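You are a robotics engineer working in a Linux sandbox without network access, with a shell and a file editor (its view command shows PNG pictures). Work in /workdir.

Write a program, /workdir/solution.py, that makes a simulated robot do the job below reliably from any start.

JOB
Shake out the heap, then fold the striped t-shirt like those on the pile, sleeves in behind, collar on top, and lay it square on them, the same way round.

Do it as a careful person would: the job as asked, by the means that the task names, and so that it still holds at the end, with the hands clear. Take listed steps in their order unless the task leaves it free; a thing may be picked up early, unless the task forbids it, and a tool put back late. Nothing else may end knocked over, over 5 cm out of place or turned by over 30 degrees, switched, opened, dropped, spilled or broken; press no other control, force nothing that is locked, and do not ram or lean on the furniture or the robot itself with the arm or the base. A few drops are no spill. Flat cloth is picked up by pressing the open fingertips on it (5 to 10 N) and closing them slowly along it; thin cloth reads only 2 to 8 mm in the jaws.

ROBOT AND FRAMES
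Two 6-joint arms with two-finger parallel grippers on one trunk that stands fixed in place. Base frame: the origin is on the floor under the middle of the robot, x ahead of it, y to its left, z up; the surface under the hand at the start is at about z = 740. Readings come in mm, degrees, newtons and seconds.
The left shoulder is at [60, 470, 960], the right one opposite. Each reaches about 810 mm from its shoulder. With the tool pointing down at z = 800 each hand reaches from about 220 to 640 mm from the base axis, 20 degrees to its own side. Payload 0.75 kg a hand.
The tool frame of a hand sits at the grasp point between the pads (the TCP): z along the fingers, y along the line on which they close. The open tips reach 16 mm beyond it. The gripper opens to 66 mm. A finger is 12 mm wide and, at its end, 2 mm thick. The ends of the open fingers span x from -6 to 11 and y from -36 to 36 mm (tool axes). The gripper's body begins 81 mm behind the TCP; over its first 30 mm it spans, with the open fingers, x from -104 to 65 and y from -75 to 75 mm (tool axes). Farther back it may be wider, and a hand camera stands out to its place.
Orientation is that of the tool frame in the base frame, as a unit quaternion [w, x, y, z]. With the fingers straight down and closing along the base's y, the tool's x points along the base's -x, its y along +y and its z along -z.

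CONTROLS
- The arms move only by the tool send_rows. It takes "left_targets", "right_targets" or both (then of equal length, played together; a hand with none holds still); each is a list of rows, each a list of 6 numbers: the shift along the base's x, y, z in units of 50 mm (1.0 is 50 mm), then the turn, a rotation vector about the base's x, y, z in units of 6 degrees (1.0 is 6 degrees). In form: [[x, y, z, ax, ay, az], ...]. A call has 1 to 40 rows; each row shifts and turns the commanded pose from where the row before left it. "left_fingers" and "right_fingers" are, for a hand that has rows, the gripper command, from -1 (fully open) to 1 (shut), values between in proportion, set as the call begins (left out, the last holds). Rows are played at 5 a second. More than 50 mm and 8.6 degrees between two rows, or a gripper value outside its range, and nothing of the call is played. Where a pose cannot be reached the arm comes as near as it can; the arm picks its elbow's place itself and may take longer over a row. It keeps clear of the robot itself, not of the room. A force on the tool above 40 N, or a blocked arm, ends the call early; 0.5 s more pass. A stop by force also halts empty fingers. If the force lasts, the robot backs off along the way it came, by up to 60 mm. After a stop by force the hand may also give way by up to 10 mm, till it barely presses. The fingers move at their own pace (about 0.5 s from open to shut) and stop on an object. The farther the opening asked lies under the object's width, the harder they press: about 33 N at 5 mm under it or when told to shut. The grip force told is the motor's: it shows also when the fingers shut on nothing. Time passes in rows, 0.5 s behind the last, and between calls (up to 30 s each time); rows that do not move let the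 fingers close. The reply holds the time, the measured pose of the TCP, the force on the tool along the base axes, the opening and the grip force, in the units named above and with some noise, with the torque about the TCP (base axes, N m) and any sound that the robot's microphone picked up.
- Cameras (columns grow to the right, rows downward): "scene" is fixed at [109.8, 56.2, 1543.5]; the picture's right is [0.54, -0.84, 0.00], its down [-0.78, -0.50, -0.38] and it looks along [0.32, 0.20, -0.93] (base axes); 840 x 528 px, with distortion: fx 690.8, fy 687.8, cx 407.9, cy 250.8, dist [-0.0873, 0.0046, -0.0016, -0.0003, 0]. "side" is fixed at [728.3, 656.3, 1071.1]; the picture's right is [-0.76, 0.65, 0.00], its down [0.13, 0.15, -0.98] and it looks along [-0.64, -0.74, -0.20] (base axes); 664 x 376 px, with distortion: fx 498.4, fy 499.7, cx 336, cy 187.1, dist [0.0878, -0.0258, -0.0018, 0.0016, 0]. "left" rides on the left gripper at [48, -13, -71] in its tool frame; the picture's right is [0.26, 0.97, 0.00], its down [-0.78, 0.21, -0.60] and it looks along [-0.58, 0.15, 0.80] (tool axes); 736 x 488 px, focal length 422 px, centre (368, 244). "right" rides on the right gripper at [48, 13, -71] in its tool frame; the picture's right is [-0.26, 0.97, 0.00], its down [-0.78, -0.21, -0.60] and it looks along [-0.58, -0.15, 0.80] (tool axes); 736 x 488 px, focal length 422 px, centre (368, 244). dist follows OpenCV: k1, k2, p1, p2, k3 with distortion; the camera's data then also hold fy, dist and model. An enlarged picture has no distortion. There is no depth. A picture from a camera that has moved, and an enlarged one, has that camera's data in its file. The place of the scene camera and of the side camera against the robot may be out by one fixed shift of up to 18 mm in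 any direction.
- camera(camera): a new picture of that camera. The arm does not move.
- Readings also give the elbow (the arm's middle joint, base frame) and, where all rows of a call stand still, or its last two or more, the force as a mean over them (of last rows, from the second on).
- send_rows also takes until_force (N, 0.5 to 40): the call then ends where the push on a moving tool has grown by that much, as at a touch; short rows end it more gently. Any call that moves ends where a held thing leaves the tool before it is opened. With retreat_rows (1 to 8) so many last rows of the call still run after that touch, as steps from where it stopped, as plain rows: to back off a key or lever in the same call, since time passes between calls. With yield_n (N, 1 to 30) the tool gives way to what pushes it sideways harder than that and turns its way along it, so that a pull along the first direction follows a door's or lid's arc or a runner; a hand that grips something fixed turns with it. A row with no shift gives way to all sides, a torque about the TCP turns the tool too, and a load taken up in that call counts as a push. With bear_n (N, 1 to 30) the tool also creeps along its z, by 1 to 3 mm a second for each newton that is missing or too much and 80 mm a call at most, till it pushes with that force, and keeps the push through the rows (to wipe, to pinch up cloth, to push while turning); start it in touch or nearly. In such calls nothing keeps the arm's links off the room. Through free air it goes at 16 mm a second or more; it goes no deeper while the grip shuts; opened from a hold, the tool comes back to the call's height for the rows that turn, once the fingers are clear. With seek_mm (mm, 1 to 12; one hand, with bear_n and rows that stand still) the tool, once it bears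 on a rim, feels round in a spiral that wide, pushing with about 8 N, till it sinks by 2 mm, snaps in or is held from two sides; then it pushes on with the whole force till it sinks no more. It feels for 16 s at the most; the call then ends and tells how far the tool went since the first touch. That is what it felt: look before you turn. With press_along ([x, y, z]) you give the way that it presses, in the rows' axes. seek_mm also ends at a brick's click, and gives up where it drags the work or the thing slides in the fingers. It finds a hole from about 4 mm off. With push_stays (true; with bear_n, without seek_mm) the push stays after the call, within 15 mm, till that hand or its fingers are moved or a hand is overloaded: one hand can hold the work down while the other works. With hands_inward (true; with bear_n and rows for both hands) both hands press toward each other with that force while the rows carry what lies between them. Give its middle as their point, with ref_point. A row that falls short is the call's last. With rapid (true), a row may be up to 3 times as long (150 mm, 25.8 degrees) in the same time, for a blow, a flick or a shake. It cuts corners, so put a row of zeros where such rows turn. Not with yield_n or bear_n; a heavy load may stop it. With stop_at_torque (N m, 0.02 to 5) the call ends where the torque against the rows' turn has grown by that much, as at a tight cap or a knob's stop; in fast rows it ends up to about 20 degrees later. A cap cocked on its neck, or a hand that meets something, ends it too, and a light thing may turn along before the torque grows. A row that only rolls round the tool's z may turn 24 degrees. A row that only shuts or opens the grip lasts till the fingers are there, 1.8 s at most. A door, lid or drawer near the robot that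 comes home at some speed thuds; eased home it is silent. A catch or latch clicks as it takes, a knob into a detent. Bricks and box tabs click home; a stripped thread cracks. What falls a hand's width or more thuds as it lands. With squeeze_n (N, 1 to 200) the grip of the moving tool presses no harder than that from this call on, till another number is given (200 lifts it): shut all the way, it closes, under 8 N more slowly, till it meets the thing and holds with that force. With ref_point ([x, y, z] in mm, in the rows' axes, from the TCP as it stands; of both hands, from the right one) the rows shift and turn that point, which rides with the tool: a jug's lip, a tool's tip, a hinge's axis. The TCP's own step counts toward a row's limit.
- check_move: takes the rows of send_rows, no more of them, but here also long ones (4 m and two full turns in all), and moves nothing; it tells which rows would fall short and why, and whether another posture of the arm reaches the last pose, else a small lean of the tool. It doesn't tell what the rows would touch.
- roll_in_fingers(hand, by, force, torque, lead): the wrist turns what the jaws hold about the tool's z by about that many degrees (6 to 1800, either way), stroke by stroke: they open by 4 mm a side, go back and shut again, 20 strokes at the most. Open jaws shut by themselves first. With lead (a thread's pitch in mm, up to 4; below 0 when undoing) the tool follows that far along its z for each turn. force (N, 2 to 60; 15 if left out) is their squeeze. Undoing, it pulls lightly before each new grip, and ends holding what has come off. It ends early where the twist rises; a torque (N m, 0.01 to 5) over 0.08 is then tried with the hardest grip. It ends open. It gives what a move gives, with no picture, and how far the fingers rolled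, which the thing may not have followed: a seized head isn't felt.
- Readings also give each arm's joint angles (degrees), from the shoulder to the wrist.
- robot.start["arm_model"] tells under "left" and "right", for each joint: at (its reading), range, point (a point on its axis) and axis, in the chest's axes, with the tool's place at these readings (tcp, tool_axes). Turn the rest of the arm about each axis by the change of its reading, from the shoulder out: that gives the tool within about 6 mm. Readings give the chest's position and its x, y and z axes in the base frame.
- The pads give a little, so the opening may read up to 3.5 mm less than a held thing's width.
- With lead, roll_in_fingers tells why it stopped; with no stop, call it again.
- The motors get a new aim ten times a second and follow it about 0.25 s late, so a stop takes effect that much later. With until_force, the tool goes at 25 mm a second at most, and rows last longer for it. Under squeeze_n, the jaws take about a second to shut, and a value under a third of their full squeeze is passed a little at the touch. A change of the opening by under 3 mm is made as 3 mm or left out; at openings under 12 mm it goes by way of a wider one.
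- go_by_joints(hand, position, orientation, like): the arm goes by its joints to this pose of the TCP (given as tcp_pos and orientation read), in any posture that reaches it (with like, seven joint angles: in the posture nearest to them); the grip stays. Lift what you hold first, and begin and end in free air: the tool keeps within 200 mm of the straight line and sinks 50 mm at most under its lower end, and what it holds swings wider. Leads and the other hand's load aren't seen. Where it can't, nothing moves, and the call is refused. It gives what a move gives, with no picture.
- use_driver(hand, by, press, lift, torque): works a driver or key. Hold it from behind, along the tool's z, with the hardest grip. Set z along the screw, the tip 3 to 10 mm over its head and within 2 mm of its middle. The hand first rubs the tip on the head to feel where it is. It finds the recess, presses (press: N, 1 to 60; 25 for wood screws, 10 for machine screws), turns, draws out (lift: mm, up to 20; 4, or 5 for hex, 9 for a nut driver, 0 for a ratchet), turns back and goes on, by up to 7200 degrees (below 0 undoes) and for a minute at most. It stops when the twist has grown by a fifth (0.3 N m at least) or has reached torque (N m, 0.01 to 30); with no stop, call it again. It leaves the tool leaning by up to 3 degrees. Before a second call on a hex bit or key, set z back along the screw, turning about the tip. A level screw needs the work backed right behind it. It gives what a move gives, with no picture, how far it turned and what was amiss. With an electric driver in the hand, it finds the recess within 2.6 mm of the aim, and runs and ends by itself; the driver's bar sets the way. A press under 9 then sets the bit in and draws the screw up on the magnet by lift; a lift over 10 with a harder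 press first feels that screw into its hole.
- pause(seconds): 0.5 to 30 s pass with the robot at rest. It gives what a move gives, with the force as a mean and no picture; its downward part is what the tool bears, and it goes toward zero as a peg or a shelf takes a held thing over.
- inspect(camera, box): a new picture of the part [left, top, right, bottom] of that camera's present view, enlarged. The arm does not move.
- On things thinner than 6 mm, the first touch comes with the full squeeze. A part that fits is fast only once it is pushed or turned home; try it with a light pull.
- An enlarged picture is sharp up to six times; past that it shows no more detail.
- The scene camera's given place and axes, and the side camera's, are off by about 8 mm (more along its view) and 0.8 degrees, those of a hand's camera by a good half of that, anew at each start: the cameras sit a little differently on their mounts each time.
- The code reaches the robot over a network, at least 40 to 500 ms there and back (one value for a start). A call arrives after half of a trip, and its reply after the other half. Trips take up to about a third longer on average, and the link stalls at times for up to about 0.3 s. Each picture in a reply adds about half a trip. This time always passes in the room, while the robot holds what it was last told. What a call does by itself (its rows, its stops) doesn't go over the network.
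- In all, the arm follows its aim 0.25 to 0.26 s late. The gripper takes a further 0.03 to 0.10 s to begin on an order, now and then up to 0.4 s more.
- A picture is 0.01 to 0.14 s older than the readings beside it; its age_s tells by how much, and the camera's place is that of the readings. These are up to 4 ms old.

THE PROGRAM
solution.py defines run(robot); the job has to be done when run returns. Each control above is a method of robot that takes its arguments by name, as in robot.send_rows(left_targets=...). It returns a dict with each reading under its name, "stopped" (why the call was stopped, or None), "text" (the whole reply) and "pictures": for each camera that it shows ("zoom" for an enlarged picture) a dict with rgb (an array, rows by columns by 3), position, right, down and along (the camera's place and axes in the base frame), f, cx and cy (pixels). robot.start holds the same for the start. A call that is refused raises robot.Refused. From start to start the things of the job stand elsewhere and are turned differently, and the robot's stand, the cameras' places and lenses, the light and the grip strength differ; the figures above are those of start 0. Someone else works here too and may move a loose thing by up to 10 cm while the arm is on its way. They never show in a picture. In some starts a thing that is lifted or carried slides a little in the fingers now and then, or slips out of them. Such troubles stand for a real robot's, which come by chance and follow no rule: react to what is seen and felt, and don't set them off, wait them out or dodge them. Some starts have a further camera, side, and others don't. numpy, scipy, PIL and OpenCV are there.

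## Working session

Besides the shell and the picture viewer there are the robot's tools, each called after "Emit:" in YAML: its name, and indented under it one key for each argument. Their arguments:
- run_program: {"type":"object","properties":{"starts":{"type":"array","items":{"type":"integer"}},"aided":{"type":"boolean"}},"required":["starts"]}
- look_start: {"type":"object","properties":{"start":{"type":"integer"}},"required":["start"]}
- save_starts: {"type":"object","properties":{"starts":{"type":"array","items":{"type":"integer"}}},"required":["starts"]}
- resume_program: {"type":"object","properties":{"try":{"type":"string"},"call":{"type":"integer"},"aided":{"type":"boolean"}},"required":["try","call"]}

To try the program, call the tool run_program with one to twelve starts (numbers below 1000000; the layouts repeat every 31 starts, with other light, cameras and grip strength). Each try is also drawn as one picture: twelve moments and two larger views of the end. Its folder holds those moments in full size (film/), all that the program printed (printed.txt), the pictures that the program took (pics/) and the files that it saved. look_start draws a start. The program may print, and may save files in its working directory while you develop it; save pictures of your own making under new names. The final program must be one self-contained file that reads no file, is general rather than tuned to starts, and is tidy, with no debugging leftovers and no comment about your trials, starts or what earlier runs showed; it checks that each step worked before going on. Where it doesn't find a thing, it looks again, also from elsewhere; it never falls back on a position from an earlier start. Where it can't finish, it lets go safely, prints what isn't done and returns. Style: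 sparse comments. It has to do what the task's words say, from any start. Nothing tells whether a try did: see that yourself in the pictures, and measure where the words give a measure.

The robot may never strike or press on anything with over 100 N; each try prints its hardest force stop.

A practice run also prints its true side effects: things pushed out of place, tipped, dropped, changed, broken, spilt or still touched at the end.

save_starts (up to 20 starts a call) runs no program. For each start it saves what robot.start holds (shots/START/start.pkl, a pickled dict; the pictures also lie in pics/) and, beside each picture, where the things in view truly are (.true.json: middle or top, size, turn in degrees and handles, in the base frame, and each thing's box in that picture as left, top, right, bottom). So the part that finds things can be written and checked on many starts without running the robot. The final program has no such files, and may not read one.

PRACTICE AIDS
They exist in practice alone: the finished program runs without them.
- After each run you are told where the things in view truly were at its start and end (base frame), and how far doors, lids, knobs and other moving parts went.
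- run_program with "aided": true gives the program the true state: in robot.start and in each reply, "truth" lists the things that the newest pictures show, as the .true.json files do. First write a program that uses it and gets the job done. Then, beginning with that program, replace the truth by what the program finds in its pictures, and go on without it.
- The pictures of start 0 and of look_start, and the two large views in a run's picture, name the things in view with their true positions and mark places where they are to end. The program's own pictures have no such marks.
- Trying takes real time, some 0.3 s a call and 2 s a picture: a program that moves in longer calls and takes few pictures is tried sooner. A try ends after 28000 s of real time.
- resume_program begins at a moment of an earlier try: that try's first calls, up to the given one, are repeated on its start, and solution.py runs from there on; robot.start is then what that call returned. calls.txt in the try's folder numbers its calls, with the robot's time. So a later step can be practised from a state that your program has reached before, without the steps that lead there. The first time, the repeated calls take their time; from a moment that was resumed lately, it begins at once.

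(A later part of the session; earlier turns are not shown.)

```bash
cd /workdir; ls dev; ls runs | tail -40; cat dev/show2.py; cat dev/fake2.py
```

```text
base.py
cal.py
cal2.py
core.py
cov.py
e10.py
e11.py
e12.py
e13.py
e2.py
e3.py
e4.py
e5.py
e6.py
e7.py
e8.py
e9.py
fake.py
fake2.py
heap.py
lay.py
mk.sh
mont.py
plate.py
prim.py
prim2.py
sheet.py
show.py
show2.py
st.py
task.py
task_017.py
task_023.py
task_024.py
tiperr.py
v3.py
v4.py
v5.py
v6.py
v7.py
vis0.py
vis1.py
vis2.py
vision.py
023_start17
023_start2
023_start20
023_start21
023_start22
023_start28
023_start5
023_start6
023_start8
023_start9
024_start124
024_start125
024_start128
024_start131
024_start135
024_start136
024_start138
024_start139
024_start143
024_start150
024_start18
024_start34
025_start120
025_start124
025_start135
025_start138
025_start139
025_start150
026_start104
026_start125
026_start135
026_start136
026_start138
026_start139
026_start143
026_start150
026_start23
026_start29
026_start33
026_start34
"""show2.py run starts tags: scene picture nearest before each log tag, rectified and shift-corrected via calls order."""
import sys,glob,json,cv2,numpy as np,os,re
run,starts,tags=sys.argv[1],sys.argv[2].split(','),sys.argv[3].split(','); per=int(sys.argv[4]) if len(sys.argv)>4 else 1; SC=float(os.environ.get('SC',0.42))
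def proj(p,X):
    d=X-p['position']; x=d@p['right']/(d@p['along']); y=d@p['down']/(d@p['along'])
    k=p.get('dist',np.zeros(5)); r2=x*x+y*y; f=1+k[0]*r2+k[1]*r2*r2
    return np.stack([(x*f+2*k[2]*x*y+k[3]*(r2+2*x*x))*p['f']+p['cx'],(y*f+k[2]*(r2+2*y*y)+2*k[3]*x*y)*p.get('fy',p['f'])+p['cy']],-1)
WIN={'heap':(260,-260,745),'first':(260,-260,745),'second':(230,-230,745),'half':(230,-230,745),'strip':(140,-140,750),'crossed':(150,-150,755),'moved':(150,-150,755),'again':(370,60,830),'far':(150,-150,755),'over':(150,-150,755),'placed':(370,60,830),'bundle':(370,60,830),'rolled1':(370,60,830),'rolled2':(370,60,830),'end':(620,260,830)}
rows=[]
for s in starts:
    d=f'runs/{run}_start{s}'; calls=[l.split() for l in open(d+'/calls.txt') if re.match(r'\s*\d+ ',l)]; T=dict(zip([f for f in sorted(glob.glob(d+'/pics/*.png')) if '/000_' not in f],[float(c[1]) for c in calls if c[3]=='camera']))
    L=open(d+'/log.txt').read().split('\n'); ims=[]
    for tag in tags:
        tag,_,cam=tag.partition(':'); cam=cam or 'scene'; y0,y1,z=WIN[tag]; h=int(520*SC); w=int((y0-y1)*SC); x0,x1=690,170
        if z>800: w=int(h*(y0-y1)/350); x0,x1=530,180
        if z==755: w=int(h*300/370); x0,x1=580,210
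        if cam!='scene': w=h
        ts=[float(re.search(r't=([\d.]+)',l).group(1)) for l in L if l.startswith(tag+' ')]
        fs=[f for f in sorted(glob.glob(d+f'/pics/*_{cam}.png')) if ts and 0<=T.get(f,-9)-ts[-1]+.01<3]
        if not fs: ims.append(np.zeros((h,w,3),'u1')); continue
        f=fs[0]; im=cv2.imread(f); p={k:np.array(v) for k,v in json.load(open(f[:-4]+'.json')).items()}
        if cam=='scene':
            X,Y=np.meshgrid(np.linspace(x0,x1,h),np.linspace(y0,y1,w),indexing='ij'); uv=proj(p,np.stack([X,Y,X*0+z],-1)).astype('f4'); im=cv2.remap(im,uv[...,0],uv[...,1],cv2.INTER_AREA)
        else:
            hsv=cv2.cvtColor(im,cv2.COLOR_BGR2HSV); m=cv2.erode(((hsv[...,0]>85)&(hsv[...,0]<115)&(hsv[...,1]>60)&(hsv[...,2]>50)).astype('u1'),np.ones((3,3)))
            y,x=np.nonzero(m); im=cv2.resize(cv2.getRectSubPix(im,(260,260),(float(np.median(x)),float(np.median(y))) if len(x) else (300,200)),(w,h),interpolation=cv2.INTER_AREA)
        im=np.clip(im*(215/max(1,np.percentile(im,97))),0,255).astype('u1')
        if not ims: cv2.putText(im,s,(2,14),0,0.5,(0,0,0),3);cv2.putText(im,s,(2,14),0,0.5,(255,255,255),1)
        ims.append(im)
    rows.append(np.pad(np.hstack(ims),((0,2),(0,4),(0,0))))
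while len(rows)%per: rows.append(rows[0]*0)
cv2.imwrite('view/m.jpg',np.vstack([np.hstack(rows[i:i+per]) for i in range(0,len(rows),per)]),[cv2.IMWRITE_JPEG_QUALITY,88])
"""Kinematic dry run of the real task code with synthetic masks: reach, joint limits, gaps, push planning."""
import pickle, json, sys, glob, numpy as np, importlib.util, os, cv2
from scipy.spatial.transform import Rotation as Rot
os.chdir('/tmp')
spec=importlib.util.spec_from_file_location('sol','/workdir/solution.py'); sol=importlib.util.module_from_spec(spec); spec.loader.exec_module(sol)
F=sol.Frame; qm=lambda q:Rot.from_quat([q[1],q[2],q[3],q[0]]).as_matrix()
O=np.array([(65,15),(20,75),(-20,75),(-104,10),(-104,-10),(-20,-75),(20,-75),(65,-15)],float)
O=np.concatenate([O+(np.roll(O,-1,0)-O)*f for f in (0,1/3,2/3)])
BOX=np.array([[x,y,z] for z in (-81,-111) for x,y in O]+[[0,0,z] for z in (16,-30,-160,-200)])
def rolls(h,tip,R):
    w=tip-R[:,2]*215.7-sol.shoulder(h); out,d=np.hypot(*w[:2]),min(605,np.linalg.norm(w))
    t=np.arctan2(out,w[2])-np.arccos(np.clip((305.9**2+d*d-300**2)/(2*305.9*d),-1,1)); r=sol.unit([w[0],w[1],0])
    f=sol.unit(w-305.9*(np.sin(t)*r+np.cos(t)*sol.UP)); n=np.cross(sol.UP,r); a=sol.unit(np.cross(f,R[:,2]))
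    ang=lambda u,v,ax:np.degrees(np.arctan2(np.cross(u,v)@ax,u@v))
    return ang(n,a,f),ang(a,R[:,1],R[:,2]),np.degrees(np.arccos(f@R[:,2]))
def poly(pts):
    m=np.zeros(sol.SPOTS.shape[:2],'u1'); p=np.array(pts)[:,:2]; cv2.fillPoly(m,[np.stack([(p[:,1]+620)/2,(p[:,0]-176)/2],1).round().astype('i4')],1); return m>0
rect=lambda f,a,b:[f(a*i,b*j) for i,j in((1,1),(1,-1),(-1,-1),(-1,1))]
class W: pass
class FV(sol.View):
    def __init__(s,pic,z,shift=0):
        s.shirt=poly(W.shirt if W.shirt is not None else rect(W.pile,112,98)); s.red=poly(rect(W.pile,114,94))&~s.shirt; s.green=poly([(406,W.tip),(300,W.tip-150),(520,W.tip-150)])
        s.inside=s.known=np.ones_like(s.red); s.light=s.red*0.
sol.View=FV
class R:
    class Refused(Exception): pass
    def __init__(s,n):
        s.start=pickle.load(open(f'/workdir/shots/{n}/start.pkl','rb')); T={}
        for k in (n,n+31):
            for f in glob.glob(f'/workdir/shots/{k}/pics/*.true.json'):
                for t in json.load(open(f))['things']: T[t['name']]=t
        p=T.get('t-shirt board',dict(centre=[380,430],yaw=-90)); W.pile=W.home=F(p['centre'],p['yaw']+90); W.tip=max(c[1] for c in T['green shorts']['corners']) if 'green shorts' in T else -285
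        s.start['truth']=list(T.values()); h=T['striped t-shirt']; c=np.array(h['centre']); A,B=[np.array(q)+sol.unit(q-c)*12 for q in h['own_corners'][2:]]; n_=np.cross(sol.UP,sol.unit(B-A))
        W.shirt=[A,c+n_*85,B,c-n_*85]; s.st=dict(s.start); s.n=0; s.msgs=[]; s.pushes=0; s.rel=0; s.prev={}
    def camera(s,camera): return dict(pictures={camera:None})
    def go_by_joints(s,**k): return s.st
    def send_rows(s,**k):
        st=dict(s.st); s.n+=1
        P={h:(np.array(st[h+'_tcp_pos']),qm(st[h+'_orientation'])) for h in sol.HANDS}
        n=max(len(k.get(h+'_targets',[])) for h in sol.HANDS); assert n<=40
        bad={}
        def note(key,val,lim,*info):
            if val<lim and (key not in bad or val<bad[key][0]): bad[key]=(round(val),*info)
        for i in range(n):
            for h in sol.HANDS:
                rows=k.get(h+'_targets')
                if not rows: continue
                r=np.array(rows[i]); lim=3 if k.get('rapid') else 1; p,Rm=P[h]
                assert np.linalg.norm(r[:3])<=lim+1e-6 and np.linalg.norm(r[3:])*6<=8.6*lim,r
                p=p+r[:3]*50; Rm=Rot.from_rotvec(r[3:]*6,degrees=True).as_matrix()@Rm; P[h]=p,Rm; tip=p+Rm[:,2]*16; at=(h[0],*[int(v) for v in tip],'lean',round(np.degrees(np.arccos(min(1,-Rm[2,2])))))
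                note('margin',sol.margin(h,tip,Rm),8,*at); note('plate',sol.base_gap(tip,Rm),-1,*at); B=p+BOX[:48]@Rm.T; note('low',B[:,2].min(),756,*at)
                j5,j7,j6=rolls(h,tip,Rm); note('j7',175-abs(j7),6,*at); note('j5',120-abs(j5),0,*at); note('j6',j6,8,*at)
                if s.pushes==0 or not W.pushing:
                    L=abs(W.pile.local(B))-(115,95); note('pile',np.maximum(L.max(1),B[:,2]-811).min(),4,*at)
            A,B=[p+BOX@Rm.T for p,Rm in P.values()]; note('gap',np.linalg.norm(A[:,None]-B,axis=2).min(),26)
        if bad: s.msgs.append((s.n,[f.function for f in __import__('inspect').stack()[2:7] if f.function not in('path','move','run','<module>')],bad))
        for h,(p,Rm) in P.items():
            q=Rot.from_matrix(Rm).as_quat(); st[h+'_tcp_pos']=list(p); st[h+'_orientation']=[q[3],*q[:3]]
            if h+'_fingers' in k: st[h+'_gripper_width']=max(4,(1-k[h+'_fingers'])*33)
        st['t']+=n*0.2+0.6; s.st=st; return st
W.pushing=False
pb=sol.Job.push_board
def push(self,*a,**k):
    self.robot.pushes+=1; W.pushing=True; P0=self.pile; pb(self,*a,**k); f=self.pile or F(F(P0.origin,P0.angle+a[1]/2)(a[2],a[0]),P0.angle+a[1]); W.pushing=False; e=np.random.randn(3)*(3,3,2); W.pile=F(f.origin[:2]+e[:2],f.angle+e[2]); self.robot.track.append(W.pile)
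sol.Job.push_board=push
rl=sol.Job.release
def release(self,hands,opening):
    y=np.mean([self.arms.aim[h][0][1] for h in hands]); who=sys._getframe(1).f_code.co_name
    if who=='reroll': pass
    elif len(hands)==1: d=self.arms.aim[hands[0]][0]-W.shirt[0]; d[2]=0; W.shirt=[W.shirt[0]+d*1.3]+[p+d*.5 for p in W.shirt[1:]]
    elif who=='shake_out': W.shirt=[(250,y+155),(250,y-155),(480,y-160),(530,y-225),(530,y+225),(480,y+160)]
    elif who=='spread': W.y=y; W.sides={1:161,-1:161}; W.shirt=[(210,y+161),(210,y-161),(633,y-161),(633,y+161)]
    elif who=='fold_side': W.sides[1 if y>W.y else -1]=87; W.shirt=[(210,W.y+W.sides[1]),(210,W.y-W.sides[-1]),(633,W.y-W.sides[-1]),(633,W.y+W.sides[1])]
    elif who in('stack','s1','lay_on_pile'): W.shirt=None
    rl(self,hands,opening)
sol.Job.release=release
def wrapf(name,after):
    f=getattr(sol,name)
    def g(job,*a): f(job,*a); after(*a)
    setattr(sol,name,g)
def setp(x,y): W.shirt=rect(F((x,y),0),112,90)
if hasattr(sol,'peel'):
    wrapf('peel',lambda h,far,end,kind:setp(end+100,W.y)); wrapf('carry',lambda t,*a:setp(*t.origin[:2]))
if hasattr(sol,'s2'):
    wrapf('s2',lambda *a:setp(375,0)); wrapf('tuck',lambda *a:setp(360,0)); wrapf('carry',lambda G,s,t:setp(*t.origin[:2]))
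    sn=sol.snap
    def snap(job,tag):
        if tag=='far': W.shirt=rect(F((520,0),0),170,90)
        sn(job,tag)
    sol.snap=snap
for n in (map(int,sys.argv[1:]) if sys.argv[1:] else range(31)):
    r=R(n); r.track=[]; sol.run(r); print(n,'calls',r.n,'t',round(r.st['t']),W.home,r.track if len(sys.argv)>1 else (len(r.track),W.pile))
    for m in r.msgs: print('    ',*m)
```

```bash
cd /workdir; cat runs/026_start138/log.txt | cut -c1-260; ls runs/026_start138 runs/026_start138/pics
```

```text
heap t=5.3 real=9 l:[ 330.  560. 1081.] e[-0. -0.  1.] F[-9. -3. -8.] w66.0 r:[ 330. -558. 1090.] e[-0.  2. 10.] F[-8.  4. -8.] w66.0
    hem [369. 132. 741.] [434. 167. 741.] slv [524.  92. 741.] [362. 217. 741.] neck [528. 176. 745.] 0.2 851.0
  ends {'left': array([338., 242., 740.]), 'right': array([530.,  94., 740.])} (np.float64(-170.0), np.float64(494.0)) 29972
  grips {'left': (array([509., 115., 740.]), (-44.9525472935581, 2))}
press t=10.4 real=29 l:[509. 118. 743.] e[ 1.  2. 10.] F[-5.  4. 12.] w40.0 r:[ 331. -558. 1091.] e[ 1.  2. 11.] F[-6.  2. -5.] w66.0
    hem [369. 132. 741.] [435. 166. 741.] slv [522.  93. 741.] [362. 217. 741.] neck [529. 175. 745.] 0.2 842.0
shut t=12.3 real=66 l:[508. 115. 743.] e[-1.  0. 10.] F[-12.   8.  12.] w4.4 r:[ 331. -558. 1091.] e[ 1.  2. 11.] F[-6.  3. -3.] w66.0
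    hem [369. 132. 741.] [436. 165. 741.] slv [527.  95. 742.] [362. 217. 741.] neck [529. 175. 745.] 0.2 841.0
heap t=21.3 real=189 l:[ 331.  560. 1074.] e[ 1. -0. -6.] F[-0.  1. -8.] w49.6 r:[ 331. -559. 1091.] e[ 1.  1. 11.] F[-4.  2. -1.] w66.0
    hem [362. 135. 741.] [442. 138. 741.] slv [481.  26. 744.] [362. 217. 741.] neck [529. 169. 742.] 0.23 833.0
  ends {'left': array([340., 244., 740.]), 'right': array([482.,  32., 740.])} (np.float64(-170.0), np.float64(496.0)) 30596
  peek left [340. 244. 740.] [  7. -21.   0.]
  peek right [482.  32. 740.] [-3. -2.  0.]
  grips {'left': (array([366., 206., 740.]), (-41.81046172817717, 20)), 'right': (array([470.,  54., 740.]), (62.039129401852634, 32))}
press t=30.2 real=225 l:[369. 204. 748.] e[ 2. -2. 15.] F[-6.  7. 23.] w39.6 r:[469.  51. 747.] e[-0. -2. 14.] F[-10. -12.  10.] w39.8
    hem [361. 135. 741.] [442. 138. 741.] slv [485.  30. 742.] [364. 214. 741.] neck [529. 169. 742.] 0.23 833.0
shut t=36.1 real=390 l:[369. 201. 748.] e[ 2. -5. 15.] F[-8.  6. 18.] w6.6 r:[470.  53. 747.] e[ 0. -1. 14.] F[-4. -6.  9.] w5.0
    hem [361. 135. 741.] [442. 138. 741.] slv [474.  36. 742.] [360. 208. 747.] neck [528. 172. 743.] 0.22 832.0
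laid t=47.5 real=595 l:[526. 231. 773.] e[-9. -4.  1.] F[-15.   2.   3.] w6.0 r:[ 523. -169.  781.] e[-12.   6.   9.] F[-17.  -5.   2.] w4.8
    hem [270. 201. 742.] [ 286. -102.  747.] slv [ 526. -181.  781.] [527. 241. 775.] neck [457.  39. 742.] 0.61 805.0
first t=55.5 real=643 l:[ 333.  560. 1074.] e[ 3. -0. -6.] F[ 2. -2. -8.] w50.2 r:[ 332. -558. 1084.] e[2. 2. 4.] F[-1.  0. -9.] w50.2
    hem [287. 205. 742.] [ 280. -102.  746.] slv [ 539. -208.  748.] [553. 191. 760.] neck [444.  12. 742.] 0.65 779.0
  corners {'left': array([291., 216., 740.]), 'right': array([273., -77., 740.])} 92796.0 (np.float64(-172.0), np.float64(498.0))
  peek left [291. 216. 740.] [  6. -18.   0.]
  peek right [273. -77. 740.] [11. -6.  0.]
  shift [  8. -12.]
  grips {'left': (array([308., 176., 740.]), (-2.8674942701774313, 0)), 'right': (array([296., -63., 740.]), (-2.8674942701774313, 0))}
press t=63.3 real=658 l:[305. 178. 743.] e[-3.  3. 10.] F[-7.  9. 19.] w39.6 r:[294. -66. 744.] e[-2. -3. 11.] F[-5. -6.  5.] w40.0
    hem [289. 203. 742.] [ 277. -105.  742.] slv [ 539. -208.  748.] [553. 191. 760.] neck [444.  12. 742.] 0.65 779.0
shut t=69.2 real=738 l:[307. 174. 743.] e[-1. -1. 10.] F[-4.  1. 16.] w4.2 r:[295. -65. 743.] e[-1. -2. 10.] F[-5. -7.  5.] w4.4
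    hem [288. 183. 741.] [279. -85. 741.] slv [ 539. -208.  747.] [553. 191. 760.] neck [444.  12. 742.] 0.62 779.0
laid t=84.0 real=908 l:[233. 131. 767.] e[-1. -1.  5.] F[-5.  6.  3.] w4.0 r:[ 235. -130.  776.] e[ 1.  2. 14.] F[-2. -2.  2.] w4.2
    hem [220. 146. 759.] [ 225. -155.  770.] slv [ 550. -188.  758.] [512. 170. 751.] neck [623. -31. 742.] 0.88 792.0
  outline (628,-16 @-4.2) hem 216.0 last 598.0 [146. 154. 151. 195. 156.] [-135. -151. -158. -192. -169.]
second t=91.1 real=945 l:[ 328.  557. 1079.] e[-2. -3. -1.] F[-9. -3. -8.] w34.8 r:[ 329. -556. 1090.] e[-1.  4. 10.] F[-10.   4.  -8.] w35.2
    hem [219. 157. 742.] [ 206. -110.  753.] slv [ 538. -186.  757.] [510. 171. 751.] neck [620. -31. 742.] 0.88 771.0
  grips {'left': (array([593.,  68., 740.]), (-34.1577650059085, 32)), 'right': (array([271.,  90., 740.]), (10.842234994091502, 8))}
press t=98.0 real=962 l:[596.  68. 750.] e[ 3. -0. 17.] F[-12.  10.  14.] w34.8 r:[272.  90. 744.] e[ 1. -0. 11.] F[ 6. 18.  8.] w32.4
    hem [219. 157. 742.] [ 206. -110.  753.] slv [ 538. -186.  757.] [512. 171. 751.] neck [621. -33. 742.] 0.88 770.0
shut t=103.9 real=1020 l:[595.  64. 750.] e[ 2. -4. 17.] F[-3.  2. 13.] w4.2 r:[273.  90. 744.] e[ 2.  0. 11.] F[ 6. 17.  7.] w2.0
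    hem [218. 147. 742.] [ 206. -108.  753.] slv [ 538. -185.  757.] [520. 169. 750.] neck [623. -30. 742.] 0.86 769.0
under t=108.5 real=1098 l:[590.  57. 752.] e[-3. -3. -6.] F[ 22. -14.   2.] w3.8 r:[271.  79. 766.] e[ 1. -2.  8.] F[3. 9. 4.] w1.8
    hem [238.  14. 770.] [ 209. -108.  753.] slv [ 538. -185.  757.] [523.   5. 746.] neck [623. -35. 747.] 0.65 776.0
half t=115.5 real=1162 l:[ 329.  559. 1071.] e[-1. -1. -9.] F[ 2. -1. -8.] w21.8 r:[ 329. -557. 1092.] e[-1.  3. 12.] F[-9.  3. -9.] w21.8
    hem [237.  13. 770.] [ 209. -108.  753.] slv [ 538. -185.  757.] [524.   7. 746.] neck [622. -32. 742.] 0.65 777.0
  wide 90.62282539260781
  grips {'left': (array([259., -70., 740.]), (-4.157765005908499, 0)), 'right': (array([581., -95., 740.]), (0.842234994091501, 32))}
press t=121.3 real=1177 l:[261. -71. 743.] e[ 2. -1. 10.] F[ 1. -6. 11.] w33.6 r:[583. -97. 751.] e[ 1. -2. 18.] F[-3. -2.  9.] w34.0
    hem [238.   9. 770.] [ 210. -109.  754.] slv [ 539. -184.  757.] [524.   7. 746.] neck [623. -31. 743.] 0.65 774.0
shut t=122.6 real=1198 l:[262. -72. 743.] e[ 3. -2. 10.] F[  6. -18.  12.] w2.8 r:[583. -97. 751.] e[ 2. -2. 18.] F[-4. -5.  9.] w3.0
    hem [236.  -1. 768.] [ 214. -102.  754.] slv [ 544. -175.  757.] [524.   6. 746.] neck [621. -42. 742.] 0.61 774.0
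under t=127.3 real=1294 l:[260. -58. 758.] e[0. 4. 0.] F[ 2. -8.  3.] w2.6 r:[582. -86. 768.] e[ 0.  1. 10.] F[5. 4. 2.] w2.8
    hem [217.  60. 747.] [230. -25. 742.] slv [522. -69. 748.] [523.   7. 746.] neck [612. -38. 749.] 0.45 785.0
half t=134.3 real=1342 l:[ 329.  560. 1082.] e[-1. -0.  2.] F[-10.  -3.  -9.] w21.6 r:[ 340. -559. 1084.] e[10.  1.  4.] F[ 0.  1. -8.] w21.8
    hem [217.  60. 747.] [229. -23. 742.] slv [522. -69. 748.] [523.   7. 746.] neck [614. -31. 752.] 0.46 780.0
  wide 90.20850366498331
  outline (624,-17 @-6.7) hem 218.0 last 592.0 [70. 82. 82. 77. 85.] [-92. -86. -76. -83. -93.]
strip t=135.9 real=1346 l:[ 330.  561. 1083.] e[-0.  1.  3.] F[-10.  -6.  -8.] w21.6 r:[ 339. -560. 1085.] e[9. 0. 5.] F[ 1.  0. -7.] w21.8
    hem [217.  60. 747.] [229. -23. 742.] slv [522. -69. 748.] [523.   7. 746.] neck [614. -31. 752.] 0.46 780.0
  pile None (344,557 @-10.3) ([328.0, 558.0, 801.0], -7.0)
  push (344,557 @-10.3) travel -37 turn 11 drift 0 offset -68 -> (341,520 @1.0)
pushed t=148.9 real=1362 l:[270. 631. 742.] e[-1.  4. -4.] F[ 7. 13. -5.] w65.6 r:[ 339. -560. 1087.] e[ 9. -0.  7.] F[ 4. -1. -2.] w21.8
    hem [217.  60. 747.] [229. -23. 742.] slv [522. -69. 748.] [523.   7. 746.] neck [614. -31. 752.] 0.46 780.0
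  pile None (321,514 @1.4) ([322.0, 518.0, 801.0], 0.0)
  push (321,514 @1.4) travel -286 turn -0 drift 16 offset -6 -> (344,228 @1.0)
pushed t=168.5 real=1391 l:[331. 339. 743.] e[-4.  2. -3.] F[-9.  7.  8.] w66.0 r:[ 338. -561. 1090.] e[ 8. -1. 10.] F[ 2. -1.  0.] w21.8
    hem [217.  60. 747.] [229. -23. 742.] slv [522. -69. 748.] [523.   7. 746.] neck [614. -31. 752.] 0.46 780.0
  pile None (333,237 @-7.8) ([323.0, 231.0, 801.0], -4.0)
  outline (624,-17 @-6.7) hem 218.0 last 592.0 [71. 82. 83. 77. 85.] [-92. -86. -77. -83. -92.]
  grips {'left': (array([406.,  63., 740.]), (83.26591718447621, -5)), 'right': (array([393., -44., 740.]), (-96.73408281552379, -28))}
press t=183.2 real=1420 l:[406.  62. 743.] e[ 0. -1. 10.] F[-5.  7. 19.] w62.0 r:[396. -49. 747.] e[ 3. -4. 14.] F[ 2. -0.  6.] w61.8
    hem [217.  60. 747.] [229. -23. 742.] slv [522. -69. 747.] [523.   7. 746.] neck [614. -32. 752.] 0.45 779.0
shut t=189.2 real=1550 l:[407.  60. 743.] e[ 1. -3. 10.] F[-6.  6. 17.] w7.0 r:[395. -48. 745.] e[ 2. -4. 12.] F[ 0. -1.  5.] w5.2
    hem [240.  68. 746.] [235. -25. 742.] slv [516. -66. 747.] [515.   9. 746.] neck [600. -32. 742.] 0.43 777.0
up t=192.3 real=1623 l:[ 455.   50. 1031.] e[  0.  -1. -34.] F[-1. -1. -8.] w4.0 r:[ 449.  -42. 1048.] e[  5.   3. -17.] F[-1.  0. -8.] w4.8
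    hem [456.  15. 860.] [424. -75. 871.] slv [446. -31. 883.] [467.  -5. 908.] neck [510. -35. 847.] 0.12 1074.0
over t=194.8 real=1655 l:[ 458.  269. 1050.] e[  4.  -0. -16.] F[16. -4.  2.] w4.0 r:[ 443.  172. 1072.] e[ 2. -2.  6.] F[4. 5. 6.] w4.8
    hem [455. 235. 881.] [429. 153. 889.] slv [449. 191. 905.] [472. 215. 931.] neck [500. 184. 863.] 0.11 1093.0
placed t=198.4 real=1742 l:[250. 308. 829.] e[-1.  2. -4.] F[12. -3. -6.] w4.0 r:[240. 188. 839.] e[ 4. -5.  6.] F[ -7. -28.  -1.] w4.8
    hem [400. 259. 819.] [380. 133. 819.] slv [385. 188. 827.] [368. 231. 834.] neck [446. 228. 806.] 0.27 857.0
bundle t=206.4 real=1814 l:[ 326.  558. 1075.] e[-4. -2. -5.] F[-11.  -4.  -8.] w25.8 r:[ 331. -557. 1092.] e[ 1.  3. 12.] F[-10.   4. -10.] w25.8
    hem [401. 261. 818.] [382. 133. 818.] slv [387. 189. 827.] [370. 231. 833.] neck [446. 231. 803.] 0.28 853.0
BUNDLE (333,237 @-7.8) fit [17. -0.] 4 x -99.0 126.0 y -108.0 98.0 fill 0.81
  grips {'left': (array([266., 295., 820.]), (85.80029707128118, -5)), 'right': (array([258., 187., 820.]), (-94.19970292871882, -28))}
press t=213.4 real=1833 l:[268. 296. 818.] e[2. 0. 5.] F[ 1.  0. 17.] w61.6 r:[261. 186. 825.] e[ 3. -2. 12.] F[1. 7. 6.] w62.0
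    hem [399. 259. 818.] [381. 133. 819.] slv [386. 189. 827.] [368. 232. 833.] neck [446. 233. 806.] 0.29 850.0
shut t=216.3 real=1912 l:[270. 295. 817.] e[ 4. -1.  4.] F[ 2.  1. 12.] w6.2 r:[261. 185. 822.] e[ 3. -2.  9.] F[-2. -4.  4.] w8.8
    hem [390. 258. 821.] [373. 135. 820.] slv [374. 191. 829.] [357. 234. 834.] neck [428. 238. 813.] 0.25 851.0
up t=219.8 real=2012 l:[ 436.  276. 1066.] e[-4. -0. -4.] F[-13.   0.  -6.] w6.2 r:[ 433.  184. 1042.] e[  0.   3. -28.] F[ 6. 11. -1.] w8.4
    hem [482. 234. 946.] [483. 152. 927.] slv [456. 204. 938.] [468. 226. 977.] neck [501. 243. 909.] 0.13 1095.0
over t=221.3 real=2027 l:[ 449.  270. 1061.] e[-4.  1. -5.] F[-14.   3.  -4.] w6.2 r:[ 442.  178. 1053.] e[  1.   4. -13.] F[ 9. 13.  3.] w8.4
    hem [501. 218. 946.] [493. 138. 942.] slv [473. 192. 948.] [486. 217. 979.] neck [515. 216. 909.] 0.13 1092.0
placed t=225.3 real=2080 l:[249. 307. 829.] e[-2.  1. -4.] F[11. -3. -6.] w6.2 r:[239. 188. 838.] e[ 3. -5.  5.] F[ -8. -27.  -1.] w8.2
    hem [367. 250. 842.] [357. 143. 830.] slv [352. 196. 826.] [342. 241. 833.] neck [409. 247. 818.] 0.25 862.0
again t=237.8 real=2175 l:[ 327.  559. 1076.] e[-3. -1. -4.] F[-10.  -3.  -9.] w26.2 r:[ 330. -555. 1090.] e[ 0.  5. 10.] F[-9.  4. -8.] w26.2
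    hem [372. 253. 838.] [361. 145. 823.] slv [355. 197. 823.] [345. 243. 831.] neck [414. 249. 819.] 0.26 863.0
BUNDLE (333,237 @-7.8) fit [1. 3.] 2 x -115.0 95.0 y -112.0 100.0 fill 0.81
  push (333,237 @-7.8) travel 318 turn -3 drift -40 offset 13 -> (344,557 @-10.3)
pushed t=253.2 real=2230 l:[334. 446. 742.] e[-3. -2. -4.] F[10. -5. -5.] w66.0 r:[ 331. -558. 1091.] e[ 1.  2. 11.] F[-3.  2. -2.] w26.2
    hem [404. 570. 836.] [373. 464. 823.] slv [376. 517. 823.] [376. 565. 830.] neck [443. 561. 813.] 0.27 862.0
  pile None (360,538 @-10.3) ([349.0, 557.0, 801.0], -14.0)
  back (344,557 @-10.3) reckoned (344,557 @-10.3) seen (360,538 @-10.3)
end t=262.0 real=2250 l:[ 329.  560. 1077.] e[-1. -0. -3.] F[-10.  -4.  -8.] w66.0 r:[ 331. -558. 1091.] e[ 1.  2. 11.] F[-2.  2. -0.] w26.2
    hem [404. 570. 836.] [373. 465. 822.] slv [376. 517. 823.] [376. 565. 830.] neck [443. 561. 813.] 0.27 862.0
runs/026_start138:
calls.txt
film
film.png
log.txt
pics
printed.txt
solution.py

runs/026_start138/pics:
000_left.json
000_left.png
000_right.json
000_right.png
000_scene.json
000_scene.png
000_side.json
000_side.png
002_scene.json
002_scene.png
004_scene.json
004_scene.png
013_scene.json
013_scene.png
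015_left.json
015_left.png
017_right.json
017_right.png
030_scene.json
030_scene.png
032_left.json
032_left.png
033_right.json
033_right.png
049_scene.json
049_scene.png
059_scene.json
059_scene.png
068_scene.json
068_scene.png
070_scene.json
070_scene.png
072_scene.json
072_scene.png
080_scene.json
080_scene.png
088_scene.json
088_scene.png
090_scene.json
090_scene.png
097_scene.json
097_scene.png
101_scene.json
101_scene.png
102_side.json
102_side.png
109_scene.json
109_scene.png
114_scene.json
114_scene.png
115_side.json
115_side.png
123_scene.json
123_scene.png
125_scene.json
125_scene.png
```

```bash
cd /workdir; SC=0.42 python3 dev/show2.py 026 104,125,135,138,139,150,23,29,33 second,strip,placed,bundle,bundle:side 2; python3 -c "
import cv2; print(cv2.imread('view/m.jpg').shape)"
```

```text
(1100, 1836, 3)
```

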